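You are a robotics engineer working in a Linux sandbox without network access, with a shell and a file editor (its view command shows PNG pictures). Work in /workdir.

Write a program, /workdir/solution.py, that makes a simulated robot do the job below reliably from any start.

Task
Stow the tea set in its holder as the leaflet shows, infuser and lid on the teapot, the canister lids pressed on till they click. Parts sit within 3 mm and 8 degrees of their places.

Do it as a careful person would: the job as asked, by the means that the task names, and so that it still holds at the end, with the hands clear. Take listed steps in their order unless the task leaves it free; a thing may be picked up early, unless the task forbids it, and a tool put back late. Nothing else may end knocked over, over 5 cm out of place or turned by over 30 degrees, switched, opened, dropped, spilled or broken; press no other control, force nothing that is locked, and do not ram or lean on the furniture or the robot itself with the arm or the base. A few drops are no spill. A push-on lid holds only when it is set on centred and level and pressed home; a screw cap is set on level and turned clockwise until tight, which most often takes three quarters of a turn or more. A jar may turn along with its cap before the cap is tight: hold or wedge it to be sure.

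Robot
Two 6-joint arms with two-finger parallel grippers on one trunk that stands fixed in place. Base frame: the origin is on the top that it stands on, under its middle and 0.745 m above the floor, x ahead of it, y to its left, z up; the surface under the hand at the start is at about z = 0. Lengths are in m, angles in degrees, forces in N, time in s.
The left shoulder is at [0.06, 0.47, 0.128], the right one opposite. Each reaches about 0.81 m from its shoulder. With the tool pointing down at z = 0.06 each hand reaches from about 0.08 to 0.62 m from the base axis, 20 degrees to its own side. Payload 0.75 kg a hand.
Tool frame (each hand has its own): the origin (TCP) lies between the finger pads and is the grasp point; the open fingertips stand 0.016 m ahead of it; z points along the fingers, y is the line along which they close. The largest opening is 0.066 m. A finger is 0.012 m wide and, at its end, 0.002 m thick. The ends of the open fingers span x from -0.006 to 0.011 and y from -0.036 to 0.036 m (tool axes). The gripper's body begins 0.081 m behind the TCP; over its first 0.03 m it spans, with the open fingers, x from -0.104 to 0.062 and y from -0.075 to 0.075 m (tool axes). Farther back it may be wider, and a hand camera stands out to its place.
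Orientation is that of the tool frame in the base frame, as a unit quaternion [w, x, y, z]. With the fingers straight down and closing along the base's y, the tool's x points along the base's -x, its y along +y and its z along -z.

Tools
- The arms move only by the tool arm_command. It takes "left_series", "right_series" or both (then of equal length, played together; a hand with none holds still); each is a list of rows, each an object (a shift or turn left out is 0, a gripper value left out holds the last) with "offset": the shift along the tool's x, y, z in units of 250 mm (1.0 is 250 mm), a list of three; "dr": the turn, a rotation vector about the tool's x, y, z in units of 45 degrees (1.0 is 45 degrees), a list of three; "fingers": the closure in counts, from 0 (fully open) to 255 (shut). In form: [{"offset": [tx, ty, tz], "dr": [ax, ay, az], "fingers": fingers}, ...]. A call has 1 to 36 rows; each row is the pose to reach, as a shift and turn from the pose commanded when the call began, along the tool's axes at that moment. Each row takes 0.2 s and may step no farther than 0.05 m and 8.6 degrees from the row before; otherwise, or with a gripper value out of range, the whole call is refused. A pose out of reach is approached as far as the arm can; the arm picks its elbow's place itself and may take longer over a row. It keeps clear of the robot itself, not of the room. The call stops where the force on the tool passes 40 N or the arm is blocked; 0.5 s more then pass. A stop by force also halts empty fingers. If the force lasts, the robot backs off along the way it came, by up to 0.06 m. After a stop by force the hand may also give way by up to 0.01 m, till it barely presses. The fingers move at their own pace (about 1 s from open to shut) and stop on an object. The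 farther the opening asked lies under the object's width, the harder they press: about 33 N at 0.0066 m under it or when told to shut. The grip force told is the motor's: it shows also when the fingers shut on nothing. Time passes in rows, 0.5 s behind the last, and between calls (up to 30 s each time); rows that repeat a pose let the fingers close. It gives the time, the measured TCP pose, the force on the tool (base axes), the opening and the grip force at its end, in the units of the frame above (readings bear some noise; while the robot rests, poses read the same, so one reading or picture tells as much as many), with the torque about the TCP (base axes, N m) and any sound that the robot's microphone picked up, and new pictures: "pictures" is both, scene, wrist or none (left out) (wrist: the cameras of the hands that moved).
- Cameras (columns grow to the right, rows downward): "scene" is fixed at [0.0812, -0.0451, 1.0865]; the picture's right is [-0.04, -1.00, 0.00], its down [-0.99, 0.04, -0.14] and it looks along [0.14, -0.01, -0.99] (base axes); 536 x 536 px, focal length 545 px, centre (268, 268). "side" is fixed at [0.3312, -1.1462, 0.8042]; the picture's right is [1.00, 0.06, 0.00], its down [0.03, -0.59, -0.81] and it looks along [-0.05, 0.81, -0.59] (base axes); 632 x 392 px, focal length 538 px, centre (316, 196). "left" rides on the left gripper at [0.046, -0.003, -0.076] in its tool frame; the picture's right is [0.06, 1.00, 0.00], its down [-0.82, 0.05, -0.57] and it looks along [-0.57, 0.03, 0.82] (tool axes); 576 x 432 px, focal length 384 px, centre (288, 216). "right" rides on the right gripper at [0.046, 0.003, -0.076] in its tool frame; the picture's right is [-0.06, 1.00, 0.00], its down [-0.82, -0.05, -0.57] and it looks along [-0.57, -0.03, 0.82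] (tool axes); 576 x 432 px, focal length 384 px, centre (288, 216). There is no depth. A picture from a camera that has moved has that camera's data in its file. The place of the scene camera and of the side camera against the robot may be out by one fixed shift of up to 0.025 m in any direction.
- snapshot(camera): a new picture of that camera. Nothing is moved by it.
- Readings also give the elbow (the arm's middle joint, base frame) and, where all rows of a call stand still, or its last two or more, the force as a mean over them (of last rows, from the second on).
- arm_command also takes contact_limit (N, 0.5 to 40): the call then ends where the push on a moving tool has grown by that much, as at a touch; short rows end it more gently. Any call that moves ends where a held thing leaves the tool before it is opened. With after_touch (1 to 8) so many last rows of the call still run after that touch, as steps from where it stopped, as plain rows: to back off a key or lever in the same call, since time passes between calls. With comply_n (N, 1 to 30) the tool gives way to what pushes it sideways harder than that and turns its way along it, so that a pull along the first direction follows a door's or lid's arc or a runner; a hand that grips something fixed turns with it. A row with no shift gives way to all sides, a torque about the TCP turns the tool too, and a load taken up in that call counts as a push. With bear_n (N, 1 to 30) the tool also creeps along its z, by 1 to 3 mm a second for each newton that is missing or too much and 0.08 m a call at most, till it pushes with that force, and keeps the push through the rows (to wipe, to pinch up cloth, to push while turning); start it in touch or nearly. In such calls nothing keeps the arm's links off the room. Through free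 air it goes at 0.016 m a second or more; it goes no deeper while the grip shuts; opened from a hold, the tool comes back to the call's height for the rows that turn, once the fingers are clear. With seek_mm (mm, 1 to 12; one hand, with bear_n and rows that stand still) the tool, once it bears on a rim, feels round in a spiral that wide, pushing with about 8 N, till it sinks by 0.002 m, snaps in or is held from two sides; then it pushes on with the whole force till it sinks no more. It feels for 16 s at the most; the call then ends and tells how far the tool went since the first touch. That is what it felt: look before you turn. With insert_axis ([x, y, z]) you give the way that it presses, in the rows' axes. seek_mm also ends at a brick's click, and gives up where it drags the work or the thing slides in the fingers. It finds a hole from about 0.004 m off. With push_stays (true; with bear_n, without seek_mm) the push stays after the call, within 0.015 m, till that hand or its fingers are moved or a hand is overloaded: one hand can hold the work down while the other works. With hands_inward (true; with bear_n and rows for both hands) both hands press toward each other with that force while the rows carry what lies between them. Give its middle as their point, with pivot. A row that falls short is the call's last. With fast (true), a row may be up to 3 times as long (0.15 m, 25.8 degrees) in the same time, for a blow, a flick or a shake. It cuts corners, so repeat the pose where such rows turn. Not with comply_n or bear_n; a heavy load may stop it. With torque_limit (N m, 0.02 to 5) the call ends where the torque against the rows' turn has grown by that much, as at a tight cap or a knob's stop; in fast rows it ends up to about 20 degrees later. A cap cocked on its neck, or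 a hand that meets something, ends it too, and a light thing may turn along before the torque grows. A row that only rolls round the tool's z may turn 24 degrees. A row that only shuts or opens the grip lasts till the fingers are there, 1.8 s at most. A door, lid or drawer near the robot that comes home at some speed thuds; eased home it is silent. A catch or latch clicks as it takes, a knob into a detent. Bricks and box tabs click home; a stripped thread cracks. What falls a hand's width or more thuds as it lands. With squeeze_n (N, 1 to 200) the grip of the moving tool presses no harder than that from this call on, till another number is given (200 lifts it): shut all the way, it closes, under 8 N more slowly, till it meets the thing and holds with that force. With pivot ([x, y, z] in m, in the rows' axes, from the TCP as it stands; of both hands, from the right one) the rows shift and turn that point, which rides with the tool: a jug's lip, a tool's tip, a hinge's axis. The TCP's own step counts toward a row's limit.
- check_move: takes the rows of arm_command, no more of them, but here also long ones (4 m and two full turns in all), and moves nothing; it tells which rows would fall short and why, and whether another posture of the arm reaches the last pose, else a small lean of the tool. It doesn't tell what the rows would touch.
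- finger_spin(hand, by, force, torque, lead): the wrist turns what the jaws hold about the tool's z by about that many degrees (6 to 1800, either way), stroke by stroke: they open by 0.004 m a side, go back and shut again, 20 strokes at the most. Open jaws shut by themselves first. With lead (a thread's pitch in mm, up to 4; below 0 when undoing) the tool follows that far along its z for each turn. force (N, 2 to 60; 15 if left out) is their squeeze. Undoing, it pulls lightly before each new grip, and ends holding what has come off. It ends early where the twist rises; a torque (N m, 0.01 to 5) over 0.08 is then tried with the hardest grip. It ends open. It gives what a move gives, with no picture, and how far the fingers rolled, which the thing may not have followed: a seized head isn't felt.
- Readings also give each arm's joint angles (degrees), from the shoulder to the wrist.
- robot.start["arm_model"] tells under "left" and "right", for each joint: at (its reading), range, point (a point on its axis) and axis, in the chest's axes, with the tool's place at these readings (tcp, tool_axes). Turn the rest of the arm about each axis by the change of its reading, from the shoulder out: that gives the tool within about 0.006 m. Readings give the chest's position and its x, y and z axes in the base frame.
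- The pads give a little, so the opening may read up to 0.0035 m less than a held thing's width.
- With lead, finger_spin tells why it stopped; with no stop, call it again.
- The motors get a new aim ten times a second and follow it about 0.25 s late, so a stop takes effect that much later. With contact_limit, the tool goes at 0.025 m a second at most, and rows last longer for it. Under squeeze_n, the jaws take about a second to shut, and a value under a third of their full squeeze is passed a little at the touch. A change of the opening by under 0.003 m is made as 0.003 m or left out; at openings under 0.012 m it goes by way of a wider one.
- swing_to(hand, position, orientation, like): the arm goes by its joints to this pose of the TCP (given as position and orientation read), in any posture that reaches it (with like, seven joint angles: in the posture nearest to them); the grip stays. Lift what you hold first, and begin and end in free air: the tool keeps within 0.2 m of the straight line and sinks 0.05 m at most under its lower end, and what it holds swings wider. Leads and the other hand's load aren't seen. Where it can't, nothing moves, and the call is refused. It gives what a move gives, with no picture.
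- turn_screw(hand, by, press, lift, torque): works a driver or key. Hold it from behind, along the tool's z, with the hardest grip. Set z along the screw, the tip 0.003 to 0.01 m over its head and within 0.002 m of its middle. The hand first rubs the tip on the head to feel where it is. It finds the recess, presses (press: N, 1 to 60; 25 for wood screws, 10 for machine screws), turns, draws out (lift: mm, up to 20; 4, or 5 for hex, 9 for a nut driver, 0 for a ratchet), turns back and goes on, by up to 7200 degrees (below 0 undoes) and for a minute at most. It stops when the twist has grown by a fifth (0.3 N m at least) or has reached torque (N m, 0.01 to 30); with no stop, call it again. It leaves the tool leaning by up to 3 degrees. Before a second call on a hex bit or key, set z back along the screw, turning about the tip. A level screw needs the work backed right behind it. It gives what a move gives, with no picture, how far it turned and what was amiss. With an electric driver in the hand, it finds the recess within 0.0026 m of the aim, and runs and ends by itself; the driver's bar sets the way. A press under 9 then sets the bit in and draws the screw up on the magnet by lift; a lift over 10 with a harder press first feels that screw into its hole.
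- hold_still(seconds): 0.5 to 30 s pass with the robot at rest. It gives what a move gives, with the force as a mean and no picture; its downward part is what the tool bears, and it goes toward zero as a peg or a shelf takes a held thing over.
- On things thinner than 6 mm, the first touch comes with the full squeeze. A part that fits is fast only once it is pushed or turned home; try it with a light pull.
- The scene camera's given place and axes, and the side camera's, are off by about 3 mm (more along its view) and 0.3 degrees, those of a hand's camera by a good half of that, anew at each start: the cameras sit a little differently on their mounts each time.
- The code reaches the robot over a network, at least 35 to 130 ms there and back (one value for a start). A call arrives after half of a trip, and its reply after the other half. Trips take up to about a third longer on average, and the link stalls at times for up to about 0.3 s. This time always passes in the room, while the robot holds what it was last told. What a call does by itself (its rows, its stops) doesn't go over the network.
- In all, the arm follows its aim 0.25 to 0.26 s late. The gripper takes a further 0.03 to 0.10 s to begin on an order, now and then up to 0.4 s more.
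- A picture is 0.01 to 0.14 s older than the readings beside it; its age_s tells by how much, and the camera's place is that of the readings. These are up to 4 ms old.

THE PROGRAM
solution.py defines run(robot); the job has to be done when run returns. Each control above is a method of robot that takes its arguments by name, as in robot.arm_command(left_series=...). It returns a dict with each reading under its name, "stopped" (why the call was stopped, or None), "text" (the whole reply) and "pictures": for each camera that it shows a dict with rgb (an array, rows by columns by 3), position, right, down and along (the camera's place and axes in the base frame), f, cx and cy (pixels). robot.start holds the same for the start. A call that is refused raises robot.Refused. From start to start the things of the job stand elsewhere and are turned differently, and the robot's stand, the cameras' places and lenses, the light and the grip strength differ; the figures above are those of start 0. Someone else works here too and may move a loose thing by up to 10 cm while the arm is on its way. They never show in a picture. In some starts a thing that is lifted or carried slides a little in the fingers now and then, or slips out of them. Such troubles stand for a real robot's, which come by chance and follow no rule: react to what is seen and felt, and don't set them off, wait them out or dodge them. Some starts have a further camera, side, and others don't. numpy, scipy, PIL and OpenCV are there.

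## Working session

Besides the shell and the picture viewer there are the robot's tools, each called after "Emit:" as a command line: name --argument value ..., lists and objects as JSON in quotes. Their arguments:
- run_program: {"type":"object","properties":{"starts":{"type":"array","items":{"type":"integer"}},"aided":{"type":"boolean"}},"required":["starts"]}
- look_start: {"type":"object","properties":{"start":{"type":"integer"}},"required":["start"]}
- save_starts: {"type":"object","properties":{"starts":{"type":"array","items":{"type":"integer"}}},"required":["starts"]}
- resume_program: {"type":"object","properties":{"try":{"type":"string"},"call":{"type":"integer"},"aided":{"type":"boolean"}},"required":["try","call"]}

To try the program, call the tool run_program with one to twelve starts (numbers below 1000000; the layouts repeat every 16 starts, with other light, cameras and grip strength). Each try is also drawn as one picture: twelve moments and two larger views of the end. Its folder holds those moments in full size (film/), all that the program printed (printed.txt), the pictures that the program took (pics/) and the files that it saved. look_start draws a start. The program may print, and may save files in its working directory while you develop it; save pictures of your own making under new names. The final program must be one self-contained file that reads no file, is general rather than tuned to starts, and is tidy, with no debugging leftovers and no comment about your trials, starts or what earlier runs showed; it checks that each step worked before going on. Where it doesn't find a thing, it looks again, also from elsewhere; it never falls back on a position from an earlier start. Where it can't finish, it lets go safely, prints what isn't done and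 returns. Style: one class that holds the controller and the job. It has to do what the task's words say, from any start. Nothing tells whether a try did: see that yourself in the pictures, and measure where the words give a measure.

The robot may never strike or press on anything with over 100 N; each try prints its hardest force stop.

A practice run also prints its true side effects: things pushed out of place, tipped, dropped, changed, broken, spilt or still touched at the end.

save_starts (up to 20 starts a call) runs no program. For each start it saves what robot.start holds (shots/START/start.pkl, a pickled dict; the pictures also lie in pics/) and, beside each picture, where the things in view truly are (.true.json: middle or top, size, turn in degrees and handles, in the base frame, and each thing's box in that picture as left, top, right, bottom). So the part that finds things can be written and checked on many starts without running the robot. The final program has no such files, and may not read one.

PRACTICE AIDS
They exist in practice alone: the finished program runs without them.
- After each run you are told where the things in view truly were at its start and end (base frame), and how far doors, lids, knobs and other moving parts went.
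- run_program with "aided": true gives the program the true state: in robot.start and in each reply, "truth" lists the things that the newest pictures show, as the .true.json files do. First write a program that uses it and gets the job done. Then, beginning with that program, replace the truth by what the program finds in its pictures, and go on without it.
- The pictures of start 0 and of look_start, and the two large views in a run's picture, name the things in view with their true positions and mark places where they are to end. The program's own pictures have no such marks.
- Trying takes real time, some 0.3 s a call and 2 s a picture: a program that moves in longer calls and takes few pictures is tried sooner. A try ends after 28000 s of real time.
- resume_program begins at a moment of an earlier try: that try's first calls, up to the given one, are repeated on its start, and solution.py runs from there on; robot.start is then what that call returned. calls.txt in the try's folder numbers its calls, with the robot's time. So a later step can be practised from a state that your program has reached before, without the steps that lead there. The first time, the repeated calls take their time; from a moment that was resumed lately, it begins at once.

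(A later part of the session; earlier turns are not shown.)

View /workdir/v/a.png

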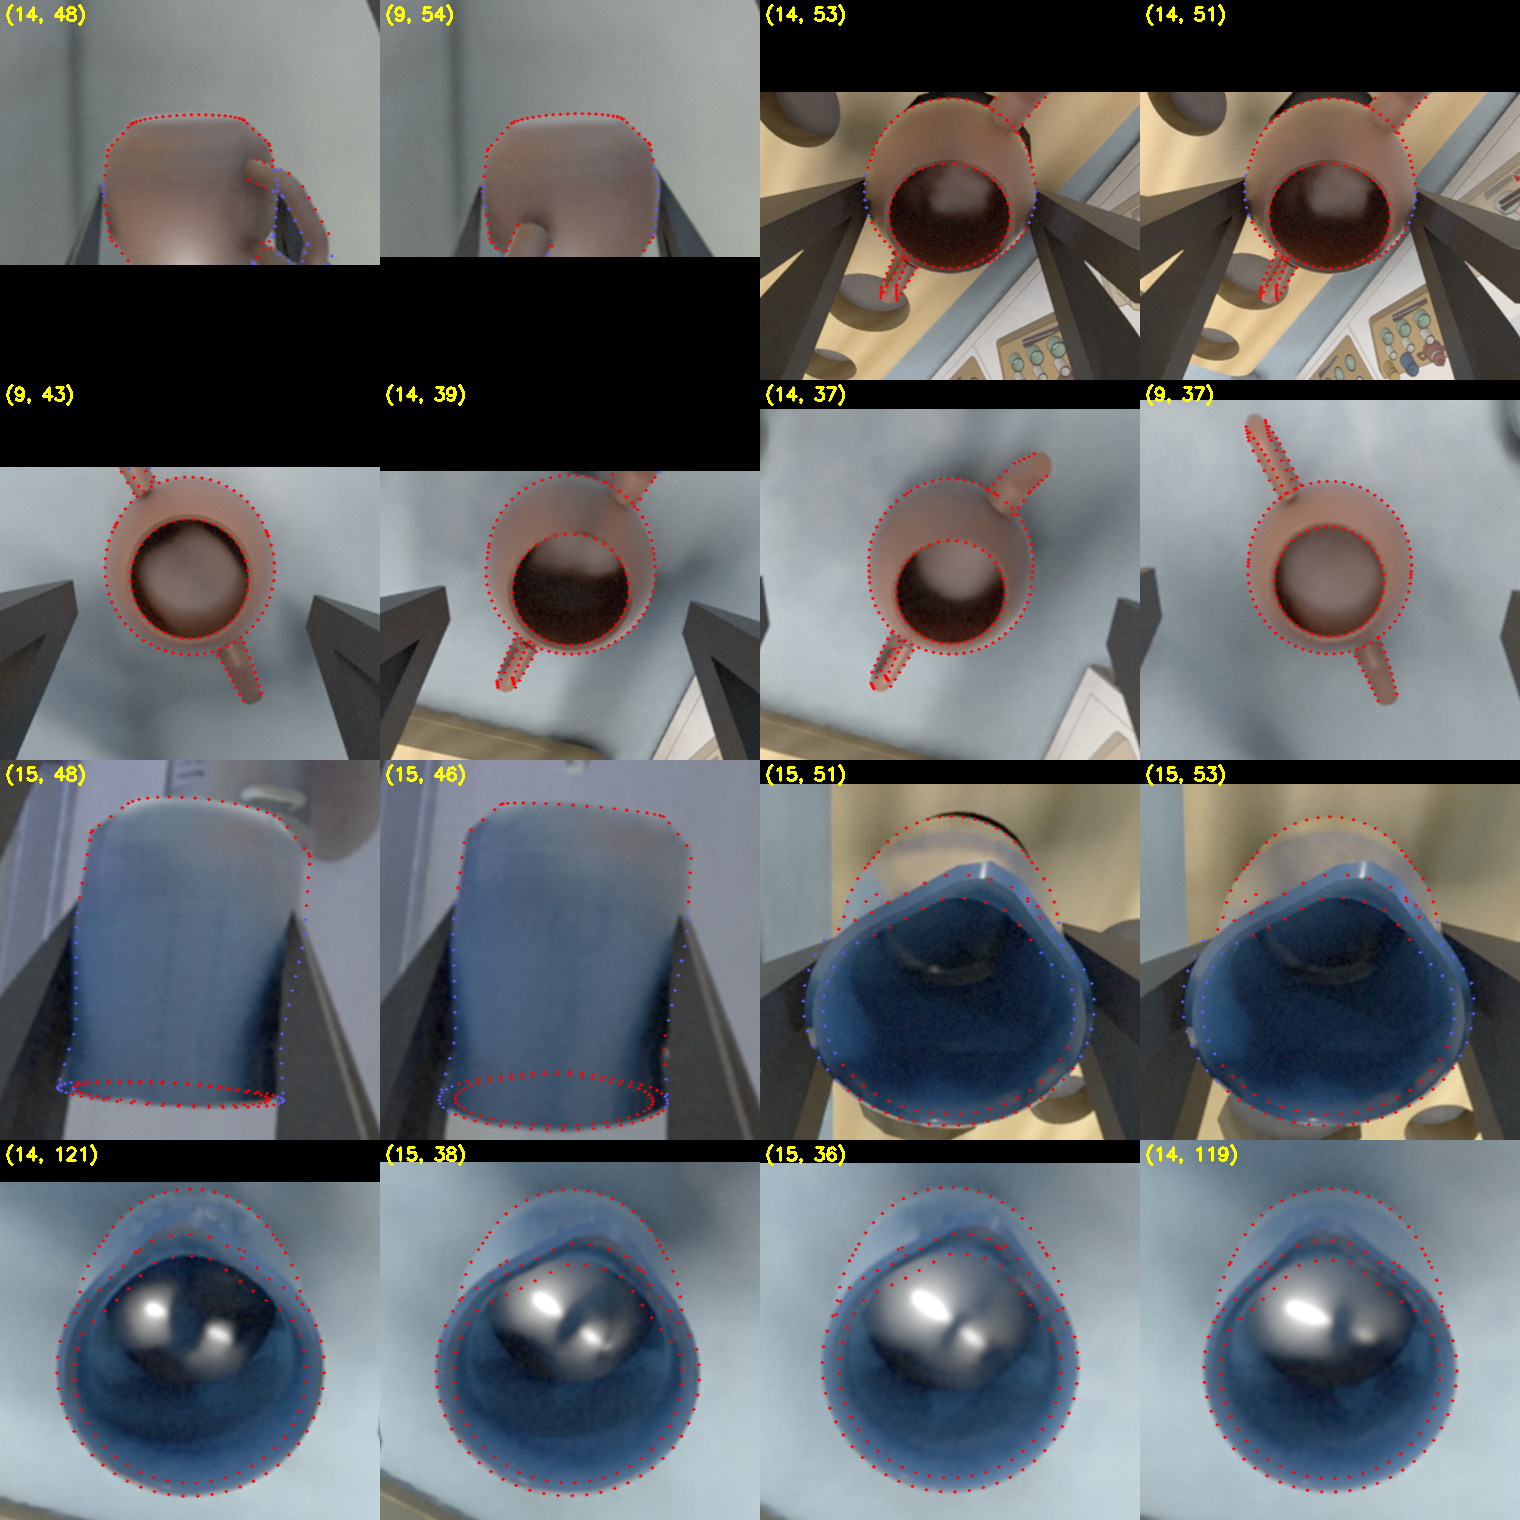

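```bash
cd /workdir; ls; wc -l src/* dev/*.py; cat src/a_geometry.py
```

```text
dev
mont.py
pics
runs
shots
solution.py
src
start0
tt.py
v
   196 src/a_geometry.py
   121 src/b_shapes.py
   142 src/c_edges.py
    69 src/d_kinds.py
    92 src/e_room.py
   242 src/g_class.py
   144 src/h_handling.py
    21 dev/an1.py
     5 dev/an2.py
    10 dev/an3.py
    20 dev/an4.py
    11 dev/an5.py
     7 dev/an6.py
    41 dev/base.py
     4 dev/build.py
    43 dev/cal4.py
    11 dev/core.py
    26 dev/data.py
    63 dev/devcls.py
    12 dev/errm.py
    31 dev/errm2.py
    41 dev/errm3.py
    45 dev/fing.py
    83 dev/fitshape.py
    20 dev/fr.py
    22 dev/geo.py
    94 dev/holderfit.py
    25 dev/kin.py
    11 dev/leaf.py
    26 dev/refine.py
    11 dev/show.py
    20 dev/shp.py
    10 dev/t1.py
     6 dev/t2.py
    13 dev/t3.py
    17 dev/t4.py
     7 dev/t5.py
    15 dev/t6.py
    48 dev/x_appr.py
    27 dev/x_fric.py
    53 dev/x_show.py
  1905 total
"""Stows a tea set in its holder with two soft arms, guided by the hand cameras.

The scene camera finds the things. The holder's pockets then serve as a calibration target that
tells where each hand truly is. Every thing is located again from close by before it is gripped,
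measured in the hand, and lined up over its place before it is lowered.
Lengths are in metres; angles are in radians unless a name or a comment says degrees.
"""
import itertools
from types import SimpleNamespace as Record

import cv2
import numpy as np
from numpy.linalg import inv, norm
from scipy.optimize import least_squares
from scipy.spatial.transform import Rotation

MM = 0.001
DEG = np.pi / 180
HANDS = ("left", "right")
UP = np.array([0.0, 0.0, 1.0])


# ------------------------------------------------------------------------------------ geometry

def frame(position=(0, 0, 0), rotation=np.eye(3)):
    pose = np.eye(4)
    pose[:3, :3], pose[:3, 3] = rotation, position
    return pose


def about_y(angle):
    c, s = np.cos(angle), np.sin(angle)
    return np.array([[c, 0, s], [0, 1, 0], [-s, 0, c]])


def about_z(angle):
    c, s = np.cos(angle), np.sin(angle)
    return np.array([[c, -s, 0], [s, c, 0], [0, 0, 1]])


def standing(x, y, z=0.0, yaw=0.0):
    return frame((x, y, z), about_z(yaw))


def raised(pose, height):
    return frame(height * UP) @ pose


def carried(pose, points):
    return np.asarray(points) @ pose[:3, :3].T + pose[:3, 3]


def rotation_of(vector):
    return cv2.Rodrigues(np.asarray(vector, float))[0]


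def vector_of(rotation):
    return Rotation.from_matrix(rotation).as_rotvec()


def twisted(pose, twist, pivot):
    """The pose shifted by twist[:3] and turned by twist[3:] about the pivot."""
    rotation = rotation_of(twist[3:])
    return frame(pivot + twist[:3] - rotation @ pivot, rotation) @ pose


def between(start, end, share):
    turn = rotation_of(share * vector_of(start[:3, :3].T @ end[:3, :3]))
    return frame(start[:3, 3] + share * (end[:3, 3] - start[:3, 3]), start[:3, :3] @ turn)


def yaw_of(pose):
    return np.arctan2(pose[1, 0] - pose[0, 1], pose[0, 0] + pose[1, 1])


def tilt_of(pose):
    return np.arccos(np.clip(pose[2, 2], -1, 1))


def apart(a, b):
    """Level distance between two poses."""
    return norm(a[:2, 3] - b[:2, 3])


def wrapped(angle):
    return (angle + np.pi) % (2 * np.pi) - np.pi


def unit(vectors):
    return vectors / np.maximum(norm(vectors, axis=-1, keepdims=True), 1e-12)


def heading_of(tool):
    return np.arctan2(-tool[0, 1], tool[1, 1])


def pointing_down(heading, lean=0.0):
    """Tool axes with the camera looking along `heading` and the fingers leaning that way."""
    return about_z(heading) @ about_y(np.pi - lean)


# ---------------------------------------------------------------------------------- kinematics

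UPPER_ARM, FOREARM, HAND_LENGTH = np.hypot(0.3, 0.06), 0.3, 0.1997
ELBOW_BEND = np.arctan2(0.06, 0.3)
SHOULDER = {"left": np.array([0.06, 0.47, 0.128]), "right": np.array([0.06, -0.47, 0.128])}
JOINT_RANGE = DEG * np.array([[-130, 130], [-98, 66], [28, 172], [-100, 100], [12, 121], [-168, 168]])


def forward(hand, joints):
    """Tool pose for the joints: waist, shoulder, elbow, forearm roll, wrist pitch, wrist roll."""
    waist = about_z(joints[0])
    forearm = waist @ about_y(joints[1] + joints[2])
    tool = forearm @ about_z(joints[3]) @ about_y(joints[4]) @ about_z(joints[5])
    elbow = SHOULDER[hand] + UPPER_ARM * waist @ about_y(joints[1] + ELBOW_BEND)[:, 2]
    return frame(elbow + FOREARM * forearm[:, 2] + HAND_LENGTH * tool[:, 2], tool)


def inverse(hand, pose):
    """Joints for a tool pose, elbow up; a pose beyond reach gives the stretched arm."""
    wrist = pose[:3, 3] - HAND_LENGTH * pose[:3, 2] - SHOULDER[hand]
    cosine = (wrist @ wrist - UPPER_ARM ** 2 - FOREARM ** 2) / (2 * UPPER_ARM * FOREARM)
    bend = np.arccos(np.clip(cosine, -1, 1))
    waist = np.arctan2(wrist[1], wrist[0])
    upper = (np.arctan2(np.hypot(wrist[0], wrist[1]), wrist[2])
             - np.arctan2(FOREARM * np.sin(bend), UPPER_ARM + FOREARM * np.cos(bend)))
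    rest = (about_z(waist) @ about_y(upper + bend)).T @ pose[:3, :3]
    return np.array([waist, upper - ELBOW_BEND, bend + ELBOW_BEND, np.arctan2(rest[1, 2], rest[0, 2]),
                     np.arccos(np.clip(rest[2, 2], -1, 1)), np.arctan2(rest[2, 1], -rest[2, 0])])


def in_range(joints):
    return bool(np.all(joints > JOINT_RANGE[:, 0]) and np.all(joints < JOINT_RANGE[:, 1]))


def sag(hand, joints):
    """How far gravity pulls each joint beyond its aim."""
    upper, fore = np.sin(joints[1] + ELBOW_BEND), np.sin(joints[1] + joints[2])
    outward = forward(hand, joints)[:3, 2] @ about_z(joints[0])[:, 0]
    return DEG * np.array([0, 0.7 * upper + 0.75 * fore, 0.55 * fore, 0, 0.8 * outward, 0])


FRICTION = DEG * np.array([0.25, 0.65, 0.55, 0.28, 0.15, 0.45])
# For each joint: how briskly its aim crosses the friction when it turns back, and how much of its last miss is made up.
BRISKNESS, TRUST = np.array([1.2, 20, 20, 1.2, 20, 1.2]), np.array([1, 0.5, 0.5, 1, 0.5, 1])
# An arm's error: six joint offsets, six joint gains, the shift and turn of its base, the turn of its camera.
ERROR_SPREAD = np.r_[DEG * np.array([1.5, 1.5, 1.5, 4, 3, 3]), [0.7 * DEG] * 6, 0.015, 0.015, 0.005,
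                     DEG * np.array([0.7, 0.7, 0.7]), [0.25 * DEG] * 3]


def true_tool(hand, joints, error):
    joints = joints + error[:6] + error[6:12] * np.sin(joints - [0, 0, 1.5, 0, 1.5, 0])
    return twisted(forward(hand, joints), error[12:18], SHOULDER[hand])


def true_joints(hand, pose, error, rounds=2):
    """The joint readings at which the tool truly has this pose."""
    base = twisted(np.eye(4), error[12:18], SHOULDER[hand])
    wanted = joints = inverse(hand, inv(base) @ pose)
    for _ in range(rounds):
        joints = wanted - error[:6] - error[6:12] * np.sin(joints - [0, 0, 1.5, 0, 1.5, 0])
    return joints


def eased(way, start, end, stride):
    """Poses along way(0..1) that start and end softly and lie no farther apart than the stride."""
    probes = [start] + [way(share) for share in (0.25, 0.5, 0.75)] + [end]
    length = sum(max(norm(b[:3, 3] - a[:3, 3]) / stride, norm(vector_of(a[:3, :3].T @ b[:3, :3])) / (7 * DEG))
                 for a, b in zip(probes, probes[1:]))
    count = int(np.ceil(length)) + (3 if length > 1 else 1)
    speeds = np.minimum(np.minimum(np.arange(count) + 1, count - np.arange(count)), 3)
    return [way(share) for share in np.cumsum(speeds) / speeds.sum()]


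def straight(start, end, stride=0.03):
    return eased(lambda share: between(start, end, share), start, end, stride)


def swing(hand, start, end, pull):
    """A way round the shoulder, drawn in by `pull` at its middle; the wrist keeps within its turn."""
    def polar(pose):
        x, y, z = pose[:3, 3] - SHOULDER[hand]
        bearing, heading = np.arctan2(y, x), heading_of(pose)
        return np.array([np.hypot(x, y), bearing, z, wrapped(heading - bearing)]), frame(
            rotation=about_z(-heading) @ pose[:3, :3])

    (first, first_lean), (last, last_lean) = polar(start), polar(end)

    def way(share):
        radius, bearing, z, turn = first + share * (last - first)
        radius -= pull * np.sin(np.pi * share)
        return frame(SHOULDER[hand] + (radius * np.cos(bearing), radius * np.sin(bearing), z),
                     about_z(bearing + turn)) @ between(first_lean, last_lean, share)

    return eased(way, start, end, 0.035)
```

```bash
cd /workdir; cat src/b_shapes.py src/c_edges.py src/d_kinds.py
```

```text
# -------------------------------------------------------------------------------------- shapes
# An outline is a pair of arrays, edge points and their tangents, for a given place of the eye.

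def ring_edges(radius, height, count, centre=(0, 0)):
    angles = (np.arange(count) + 0.5) * 2 * np.pi / count
    c, s = np.cos(angles), np.sin(angles)
    return np.c_[centre[0] + radius * c, centre[1] + radius * s, np.full(count, height)], np.c_[-s, c, 0 * c]


def line_edges(corners, spacing):
    """Points along a polyline, clear of its corners."""
    points, tangents = [], []
    for start, end in zip(corners, corners[1:]):
        count = max(1, round(norm(end - start) / spacing))
        points.append(start + np.outer((np.arange(count) + 0.5) / count, end - start))
        tangents.append(np.tile(unit(end - start), (count, 1)))
    return np.vstack(points), np.vstack(tangents)


def joined(outlines):
    return np.vstack([points for points, _ in outlines]), np.vstack([tangents for _, tangents in outlines])


def turned_shape(profile, rings, tubes=(), lip=None):
    """A body of revolution from its outer profile and the rings that always show, as (radius, height) in mm.

    Tubes (handle, spout) are rows of x, z and radius. A lip moves the rings outward and up by so many
    mm at so many degrees from x.
    """
    def ring(radius, height):
        return ring_edges(radius, height, round(radius / MM * 2.2))

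    profile, creases = MM * np.array(profile, float), [ring(*row) for row in MM * np.array(rings, float)]
    wall, way = line_edges(np.c_[profile, 0 * profile[:, 0]], 3 * MM)
    slopes = unit(np.diff(np.vstack([(0, 0), profile]), axis=0))
    bends = [(ring(*corner), below, above) for corner, below, above in zip(profile, slopes, slopes[1:])
             if below[0] * above[1] - below[1] * above[0] > 0.01 and corner[1] not in MM * np.array(rings)[:, 1]]
    for points, tangents in creases if lip else ():
        angles, (marks, outward, upward) = abs(np.arctan2(points[:, 1], points[:, 0])) / DEG, lip
        points[:, :2] += MM * unit(points[:, :2]) * np.interp(angles, marks, outward)[:, None]
        points[:, 2] += MM * np.interp(angles, marks, upward)
        tangents[:] = unit(np.roll(points, -1, 0) - np.roll(points, 1, 0))
    axes = [line_edges(MM * np.insert(np.array(tube, float), 1, 0, 1), 3 * MM) for tube in tubes]

    def outline(eye):
        pieces = list(creases)
        for (points, tangents), *sides in bends:
            out = np.c_[unit(points[:, :2]), 0 * points[:, 2]]
            below, above = (((eye - points) * (out * slope[1] - UP * slope[0])).sum(1) > 0 for slope in sides)
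            pieces.append((points[below != above], tangents[below != above]))
        cosine = (wall[:, 0] - (wall[:, 1] - eye[2]) * way[:, 0] / np.maximum(way[:, 1], 1e-6)) / np.hypot(*eye[:2])
        grazed = (abs(cosine) < 0.98) & (np.arange(len(wall)) % (1 + int(2 * abs(unit(eye)[2]) ** 4)) == 0)
        for side in (1, -1):
            angles = np.arctan2(eye[1], eye[0]) + side * np.arccos(cosine[grazed])
            out = np.c_[np.cos(angles), np.sin(angles), 0 * angles]
            points = out * wall[grazed, :1] + UP * wall[grazed, 1:2]
            pieces.append((points, np.cross(unit(eye - points), out * way[grazed, 1:2] - UP * way[grazed, :1])))
            for middle, along in axes:
                flank = unit(np.cross(along[:, :3], eye - middle[:, :3]))
                pieces.append((middle[:, :3] + side * middle[:, 3:] * flank, unit(along[:, :3])))
        points, tangents = joined(pieces)
        ray = points[:, None] + unit(eye - points)[:, None] * MM * np.array([1.5, 3, 5, 8, 12, 17, 23, 30, 40])[:, None]
        solid = np.interp(ray[..., 2], profile[:, 1], profile[:, 0], left=0, right=0) - 0.2 * MM
        shown = ~np.any(np.hypot(ray[..., 0], ray[..., 1]) < solid, 1)
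        shown[:sum(len(points) for points, _ in creases)] |= bool(lip)
        return points[shown], tangents[shown]

    hull = [ring_edges(radius, height, 16)[0] for radius, height in profile]
    return Record(outline=outline, rising=False, hull=np.vstack(hull + [middle[:, :3] for middle, _ in axes]),
                  radius=profile[:, 0].max(), height=profile[-1, 1], profile=profile)


HOLDER_TOP = 0.030
HOLDER_HALF = np.array([0.118, 0.165])
ROW_Y = (0.111, 0.037, -0.037, -0.111)
POCKETS = {"black canister": (0.076, 0.130, 0.02177), "teapot": (0.076, 0.048, 0.0314),
           "pitcher": (0.076, -0.051, 0.02527), "gold canister": (0.076, -0.130, 0.02177),
           **{f"aroma cup {n}": (0.011, y, 0.01633) for n, y in enumerate(ROW_Y)},
           **{f"tasting cup {n}": (-0.049, y, 0.02396) for n, y in enumerate(ROW_Y)}}


def holder_shape(filled=()):
    """The edges of the holder's top, without the filled pockets; the wood lies to their right."""
    def cut(*corners, spacing=3.5 * MM):
        return line_edges(np.array([(x * MM, y * MM, HOLDER_TOP) for x, y in corners]), spacing)

    pieces = [ring_edges(radius, HOLDER_TOP, round(radius / MM * 1.8), (x, y))
              for name, (x, y, radius) in POCKETS.items() if name != "teapot" and name not in filled]
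    if "teapot" not in filled:
        corners = [(76 + 31.4 * np.cos(a), 48 + 31.4 * np.sin(a)) for a in DEG * np.arange(-60, 241, 30)]
        pieces += [cut(*corners), cut((71.4, 16), (71.4, -7.6), (80.6, -7.6), (80.6, 16))]
    if "tongs" not in filled:
        pieces.append(cut((-91.2, 71.25), (-100.8, 71.25), (-107.8, -71.25), (-84.2, -71.25), (-91.2, 71.25)))
    sides = (((118, 148), (118, -148)), ((101, -165), (-101, -165)), ((-118, -148), (-118, 148)), ((-101, 165), (101, 165)))
    edges = joined(pieces + [cut(*side, spacing=6 * MM) for side in sides])
    return Record(outline=lambda eye: edges, rising=True)



def flat_shape(*polylines, spacing):
    edges = joined([line_edges(MM * np.array(corners, float), MM * spacing) for corners in polylines])
    return Record(outline=lambda eye: edges, rising=False)


def on_fingers(points, opening):
    """Points of a finger (mm; y counts outward from its pad) on both fingers, in tool axes."""
    points = MM * np.array(points, float) + (0, opening / 2, 0)
    return points, points * (1, -1, 1)


def fingers_shape(opening):
    edges = joined([line_edges(side, 2 * MM) for corners in (
        [(8.3, 0.1, 16), (-1.6, 0.1, 16), (-20, 5.2, -35)], [(8.3, 4.2, 14), (12.2, 12.1, -5)])
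        for side in on_fingers(corners, opening)])
    return Record(outline=lambda eye: edges, rising=False)


FINGER_BLADE = [(8.3, 0, 16), (-1.6, 0, 16), (8, 3.4, 16), (-20, 5.2, -35), (19.5, 27, -41), (16, 6, -41), (-20, 27, -35)]
FINGER_BASE = [(x, y, z) for x, z in ((21, -40), (26, -46), (28, -60), (-20, -40)) for y in (7, 70)]
LEAFLET_HALF, LEAFLET_LENGTH, LEAFLET_LEAN = 0.21, 0.31, 30 * DEG

# ------------------------------------------------------------------------------- edge matching

def camera_pose(picture):
    u, _, v = np.linalg.svd(np.array([picture["right"], picture["down"], picture["along"]], float).T)
    return frame(picture["position"], u @ v)


def make_view(picture, pose):
    """A picture made ready for matching, taken from `pose`."""
    rgb = cv2.GaussianBlur(picture["rgb"].astype(np.float32), (0, 0), 0.7)
    return Record(rgb=rgb, pose=pose, f=picture["f"], centre=np.array([picture["cx"], picture["cy"]], float),
                  hidden=np.zeros(rgb.shape[:2], np.uint8), strength=None)


def project(view, points):
    local = (np.asarray(points) - view.pose[:3, 3]) @ view.pose[:3, :3]
    return view.centre + view.f * local[..., :2] / np.maximum(local[..., 2:], 0.005)


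def on_level(view, pixels, height):
    """Where the rays through the pixels meet a level plane."""
    flat = (np.asarray(pixels, float) - view.centre) / view.f
    rays = np.concatenate([flat, np.ones(flat.shape[:-1] + (1,))], -1) @ view.pose[:3, :3].T
    return view.pose[:3, 3] + rays * (height - view.pose[2, 3]) / np.minimum(rays[..., 2:], -1e-3)


def sample(image, pixels):
    """Bilinear samples of an image at a two-dimensional array of pixels."""
    return cv2.remap(image, (pixels - 0.5).astype(np.float32), None, cv2.INTER_LINEAR,
                     borderMode=cv2.BORDER_REPLICATE)


def in_sight(view, pixels, border=3):
    rows, columns = view.hidden.shape
    u, v = pixels[..., 0], pixels[..., 1]
    inside = (u > border) & (u < columns - border) & (v > border) & (v < rows - border)
    return inside & (view.hidden[np.clip(v, 0, rows - 1).astype(int), np.clip(u, 0, columns - 1).astype(int)] == 0)


def hide(view, points, margin):
    """Marks what lies behind the convex hull of the points as not to be seen."""
    hull = cv2.convexHull(np.clip(project(view, points), -5000, 5000).astype(np.int32))
    cv2.fillConvexPoly(view.hidden, hull, 1)
    cv2.polylines(view.hidden, [hull], True, 1, 2 * margin)


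def edge_strength(view):
    """How clearly an edge runs across each of eight directions, 0 to 1, for every pixel."""
    if view.strength is None:
        dx, dy = (cv2.Sobel(np.log(view.rgb + 20), cv2.CV_32F, *order) * 0.375 for order in ((1, 0), (0, 1)))
        xx, xy, yy = ((a * b).sum(2) for a, b in ((dx, dx), (dx, dy), (dy, dy)))
        maps = []
        for angle in np.arange(8) * np.pi / 8:
            c, s = np.cos(angle), np.sin(angle)
            across, along = c * c * xx + 2 * c * s * xy + s * s * yy, s * s * xx - 2 * c * s * xy + c * c * yy
            maps.append(cv2.GaussianBlur(np.maximum(across - along, 0) / (xx + yy + 0.04), (0, 0), 0.8))
        view.strength = np.array(maps)
    return view.strength


def outline_in(view, shape, pose, pivot):
    """The shape's edge points as pixels, with their normals and their change for a small twist."""
    points, tangents = shape.outline(carried(inv(pose), view.pose[:3, 3]))
    world = carried(pose, points)
    pixels = project(view, world)
    along = unit(project(view, world + 1e-4 * tangents @ pose[:3, :3].T) - pixels)
    motions = [np.broadcast_to(axis, world.shape) for axis in np.eye(3)]
    motions += [np.cross(axis, world - pivot) for axis in np.eye(3)]
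    change = np.stack([(project(view, world + 1e-5 * motion) - pixels) / 1e-5 for motion in motions], -1)
    ahead = (world - view.pose[:3, 3]) @ view.pose[:3, 2] > 0.02
    return pixels[ahead], np.c_[-along[:, 1], along[:, 0]][ahead], change[ahead]


def search_edges(view, shape, spread, pivot):
    """Coarse search within twice the spread for the twist that matches the edges best."""
    pixels, normals, change = outline_in(view, shape, np.eye(4), pivot)
    rows, columns = view.hidden.shape
    near = np.flatnonzero(np.all(abs(pixels - view.centre) < view.centre + 30, 1))
    if len(near) < 12:
        return np.zeros(6)
    near = near[np.linspace(0, len(near) - 1, min(len(near), 110)).astype(int)]
    pixels, normals, change = pixels[near], normals[near], change[near] * spread
    _, sizes, ways = np.linalg.svd(np.einsum("nk,nkj->nj", normals, change), full_matrices=False)
    counts = np.clip(np.round(2 * sizes[:3] / np.sqrt(len(near)) / 1.2), 0, 40).astype(int)
    while np.prod(2 * counts + 1) > 20000:
        counts = counts * 7 // 8
    steps = np.stack(np.meshgrid(*[np.arange(-n, n + 1) * 2 / max(n, 1) for n in counts]), -1).reshape(-1, 3)
    moved = (steps @ (change @ ways[:3].T).reshape(-1, 3).T).astype(np.float32).reshape(len(steps), -1, 2) + pixels
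    u, v = np.clip(moved[..., 0], 0, columns - 1).astype(int), np.clip(moved[..., 1], 0, rows - 1).astype(int)
    direction = np.round(np.arctan2(normals[:, 1], normals[:, 0]) * 8 / np.pi).astype(int) % 8
    score = np.where(in_sight(view, moved), edge_strength(view)[direction, v, u], 0.15).mean(1)
    return steps[np.argmax(score - 0.004 * (steps ** 2).sum(1))] @ ways[:3] * spread


def nearest_edges(view, pixels, normals, reach, rising):
    """Offset and clearness of the edge near each pixel; with `rising`, only where red rises."""
    offsets = np.arange(-reach - 2, reach + 2.01, 0.5)
    profile = sample(view.rgb, pixels[:, None] + offsets[:, None] * normals[:, None])
    step = profile[:, 4:] - profile[:, :-4]
    step = np.maximum(1.7 * step[..., 0], 0) if rising else norm(step, axis=2)
    left, middle, right = step[:, :-2], step[:, 1:-1], step[:, 2:]
    offsets = offsets[3:-3]
    contrast = (middle >= left) * (middle > right) * middle / (profile[:, 3:-3].mean(2) + 20)
    merit = contrast / (contrast + 0.3) * np.exp(-0.5 * (offsets / reach) ** 2)
    best = np.arange(len(pixels)), merit.argmax(1)
    bend = np.minimum(left[best] - 2 * middle[best] + right[best], -1e-6)
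    found = offsets[best[1]] + np.clip(0.25 * (left[best] - right[best]) / bend, -0.5, 0.5)
    return found, contrast[best] ** 2 / (contrast[best] ** 2 + 0.1 ** 2)


def fit_edges(view, shape, guess, spread, pivot=None, search=True, reach=4):
    """Fits the shape's pose to the picture's edges, held to the guess by the spread.

    The spread is a shift (mm) and a turn (degrees) about the pivot, in the shape's own axes. Gives the
    pose, the share of the visible outline that lies on edges, the number of visible points, and how
    uncertain the shift and turn still are.
    """
    spread = np.maximum(np.r_[MM * np.array(spread[:3]), DEG * np.array(spread[3:])], 1e-7)
    pivot = np.zeros(3) if pivot is None else carried(inv(guess), pivot)
    if search:
        edge_strength(view)
    view = Record(**{**vars(view), "pose": inv(guess) @ view.pose})
    twist = search_edges(view, shape, spread, pivot) if search else np.zeros(6)
    fit = Record(pose=guess, support=0.0, seen=0, doubt=spread)
    for reach in [r for r in (20, 16, 12, 9, 7, 5, 4, 3, 3, 2, 2) if r <= reach]:
        pixels, normals, change = outline_in(view, shape, twisted(np.eye(4), twist, pivot), pivot + twist[:3])
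        seen = in_sight(view, pixels)
        if seen.sum() < 12:
            return fit
        slope = np.einsum("nk,nkj->nj", normals[seen], change[seen])
        offsets, clear = nearest_edges(view, pixels[seen], normals[seen], reach, shape.rising)
        step = np.zeros(6)
        for scale in (0.6, 0.4, 0.3):
            weight = clear / (1 + ((offsets - slope @ step) / (scale * reach)) ** 2) ** 2
            information = 0.5 * (slope.T * weight) @ slope + np.diag(spread ** -2)
            step = np.linalg.solve(information, 0.5 * (slope.T * weight) @ offsets - twist / spread ** 2)
        twist = twist + step
    support = np.mean(clear * (abs(offsets - slope @ step) < 1.0))
    return Record(pose=guess @ twisted(np.eye(4), twist, pivot), support=support, seen=int(seen.sum()),
                  doubt=np.sqrt(np.diag(inv(information))))



# --------------------------------------------------------------------------------- the tea set

def tongs_shape():
    """Two slats on edge that meet at -x."""
    slats = [MM * np.array([[(-70, side * inner, z), (70, side * (inner + 7.6), z)] for inner in (0, 3.2) for z in (0, 16)])
             for side in (1, -1)]

    def outline(eye):
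        pieces = []
        for side, (inner_foot, inner_top, outer_foot, outer_top) in zip((1, -1), slats):
            pieces += [line_edges(np.array([inner_top[0], inner_top[1], outer_top[1], outer_top[0], inner_top[0]]), 3 * MM)]
            if side * eye[1] > 0.02:
                pieces.append(line_edges(outer_foot, 3 * MM))
        return joined(pieces)

    return Record(outline=outline, rising=False, hull=np.reshape(slats, (-1, 3)), radius=0.006, height=0.016)


def kind(shape, colour, tip, width, turns=None, posts=()):
    """`tip`: height of the fingertips and `width`: the opening in a grip (mm). `turns`: the headings
    (degrees) from which a thing that is not round may be gripped. `posts`: x, radius, top of what juts out."""
    return Record(shape=shape, colour=colour, tip=tip * MM, width=width * MM, turns=turns,
                  posts=MM * np.array(posts, float).reshape(-1, 3))


CANISTER = turned_shape([(21, 0), (21, 51), (19.3, 51.01), (19.3, 60)], [(19.3, 60), (18.3, 60), (21, 51), (21, 0)])
CANISTER_LID = turned_shape([(21.3, 0), (21.3, 14)], [(21.3, 14), (21.3, 0)])
KINDS = {
    "teapot": kind(turned_shape([(17, 0), (24, 6), (28.5, 14), (30, 22), (28.5, 31), (24, 39), (18.7, 45)], [(18.7, 45), (17.4, 44)],
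                                tubes=[[(28, 33, 2.7), (42, 36, 2.7), (50, 31, 2.7), (50, 22, 2.7), (42, 14, 2.7), (28, 12, 2.7)],
                                       [(-29, 22, 5), (-42, 28, 4), (-52, 40, 3)]]),
                   "clay", 19, 60, turns=(0, 15, -15, 30, -30, 180, 165, -165, 150, -150), posts=[(42, 12, 39), (-43, 12, 43)]),
    "infuser": kind(turned_shape([(15, 0), (15, 30), (20.25, 30.01), (20.25, 38)], [(20.25, 38), (14.4, 38), (13.2, 36.8)]),
                    "steel", 31.5, 40.5),
    "teapot lid": kind(turned_shape([(12, 0), (12, 5), (20.45, 5.01), (20.45, 7), (6, 13), (6.5, 20), (5, 26)], [(20.45, 7)]),
                       "clay", 15, 13),
    "pitcher": kind(turned_shape([(18, 0), (23, 8), (24.5, 22), (22, 42), (22, 52), (24.5, 60)], [(24.5, 60), (22, 60)], lip=((0, 90), (0, 0), (0, 0))),
                    "blue", 26, 49, turns=(0, 15, -15, 30, -30, 45, -45, 180, 165, -165, 150, -150, 135, -135)),
    "black canister": kind(CANISTER, "black", 35, 42),
    "gold canister": kind(CANISTER, "gold", 35, 42),
    "black lid": kind(CANISTER_LID, "black", 3, 42.6),
    "gold lid": kind(CANISTER_LID, "gold", 3, 42.6),
    "aroma cup": kind(turned_shape([(14.5, 0), (16.36, 50)], [(16.36, 50), (13.2, 50), (14.5, 0)]), "white", 34, 32.7),
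    "tasting cup": kind(turned_shape([(17, 0), (22, 6), (24.4, 36)], [(24.4, 36), (21.3, 36)]), "green", 24, 48.7),
    "tongs": kind(tongs_shape(), "clay", 9, 14, turns=(0, 180), posts=[(x, 9 + x / 18, 16) for x in range(-63, 64, 14)]),
}


def place(kind, depth, pocket=None, yaw=0, on=None, height=None):
    """A place in a pocket of the holder or `on` another part; the part sinks in by `depth` (mm)."""
    x, y = POCKETS[pocket][:2] if pocket in POCKETS else pocket or (0, 0)
    return Record(kind=kind, depth=depth * MM, on=on,
                  pose=standing(x, y, HOLDER_TOP - depth * MM if on is None else height * MM, yaw * DEG))


# In the leaflet's order.
PLACES = {
    "teapot": place("teapot", 18, "teapot", yaw=-90),
    "infuser": place("infuser", 30, on="teapot", height=15),
    "teapot lid": place("teapot lid", 5, on="infuser", height=33),
    "pitcher": place("pitcher", 22, "pitcher", yaw=-90),
    **{name: place(name, 22, name) for name in ("black canister", "gold canister")},
    **{f"{colour} lid": place(f"{colour} lid", 9, on=f"{colour} canister", height=51) for colour in ("black", "gold")},
    **{f"aroma cup {n}": place("aroma cup", 22, f"aroma cup {n}") for n in range(4)},
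    **{f"tasting cup {n}": place("tasting cup", 20, f"tasting cup {n}") for n in range(4)},
    "tongs": place("tongs", 7, (-0.096, 0), yaw=-90),
}
```

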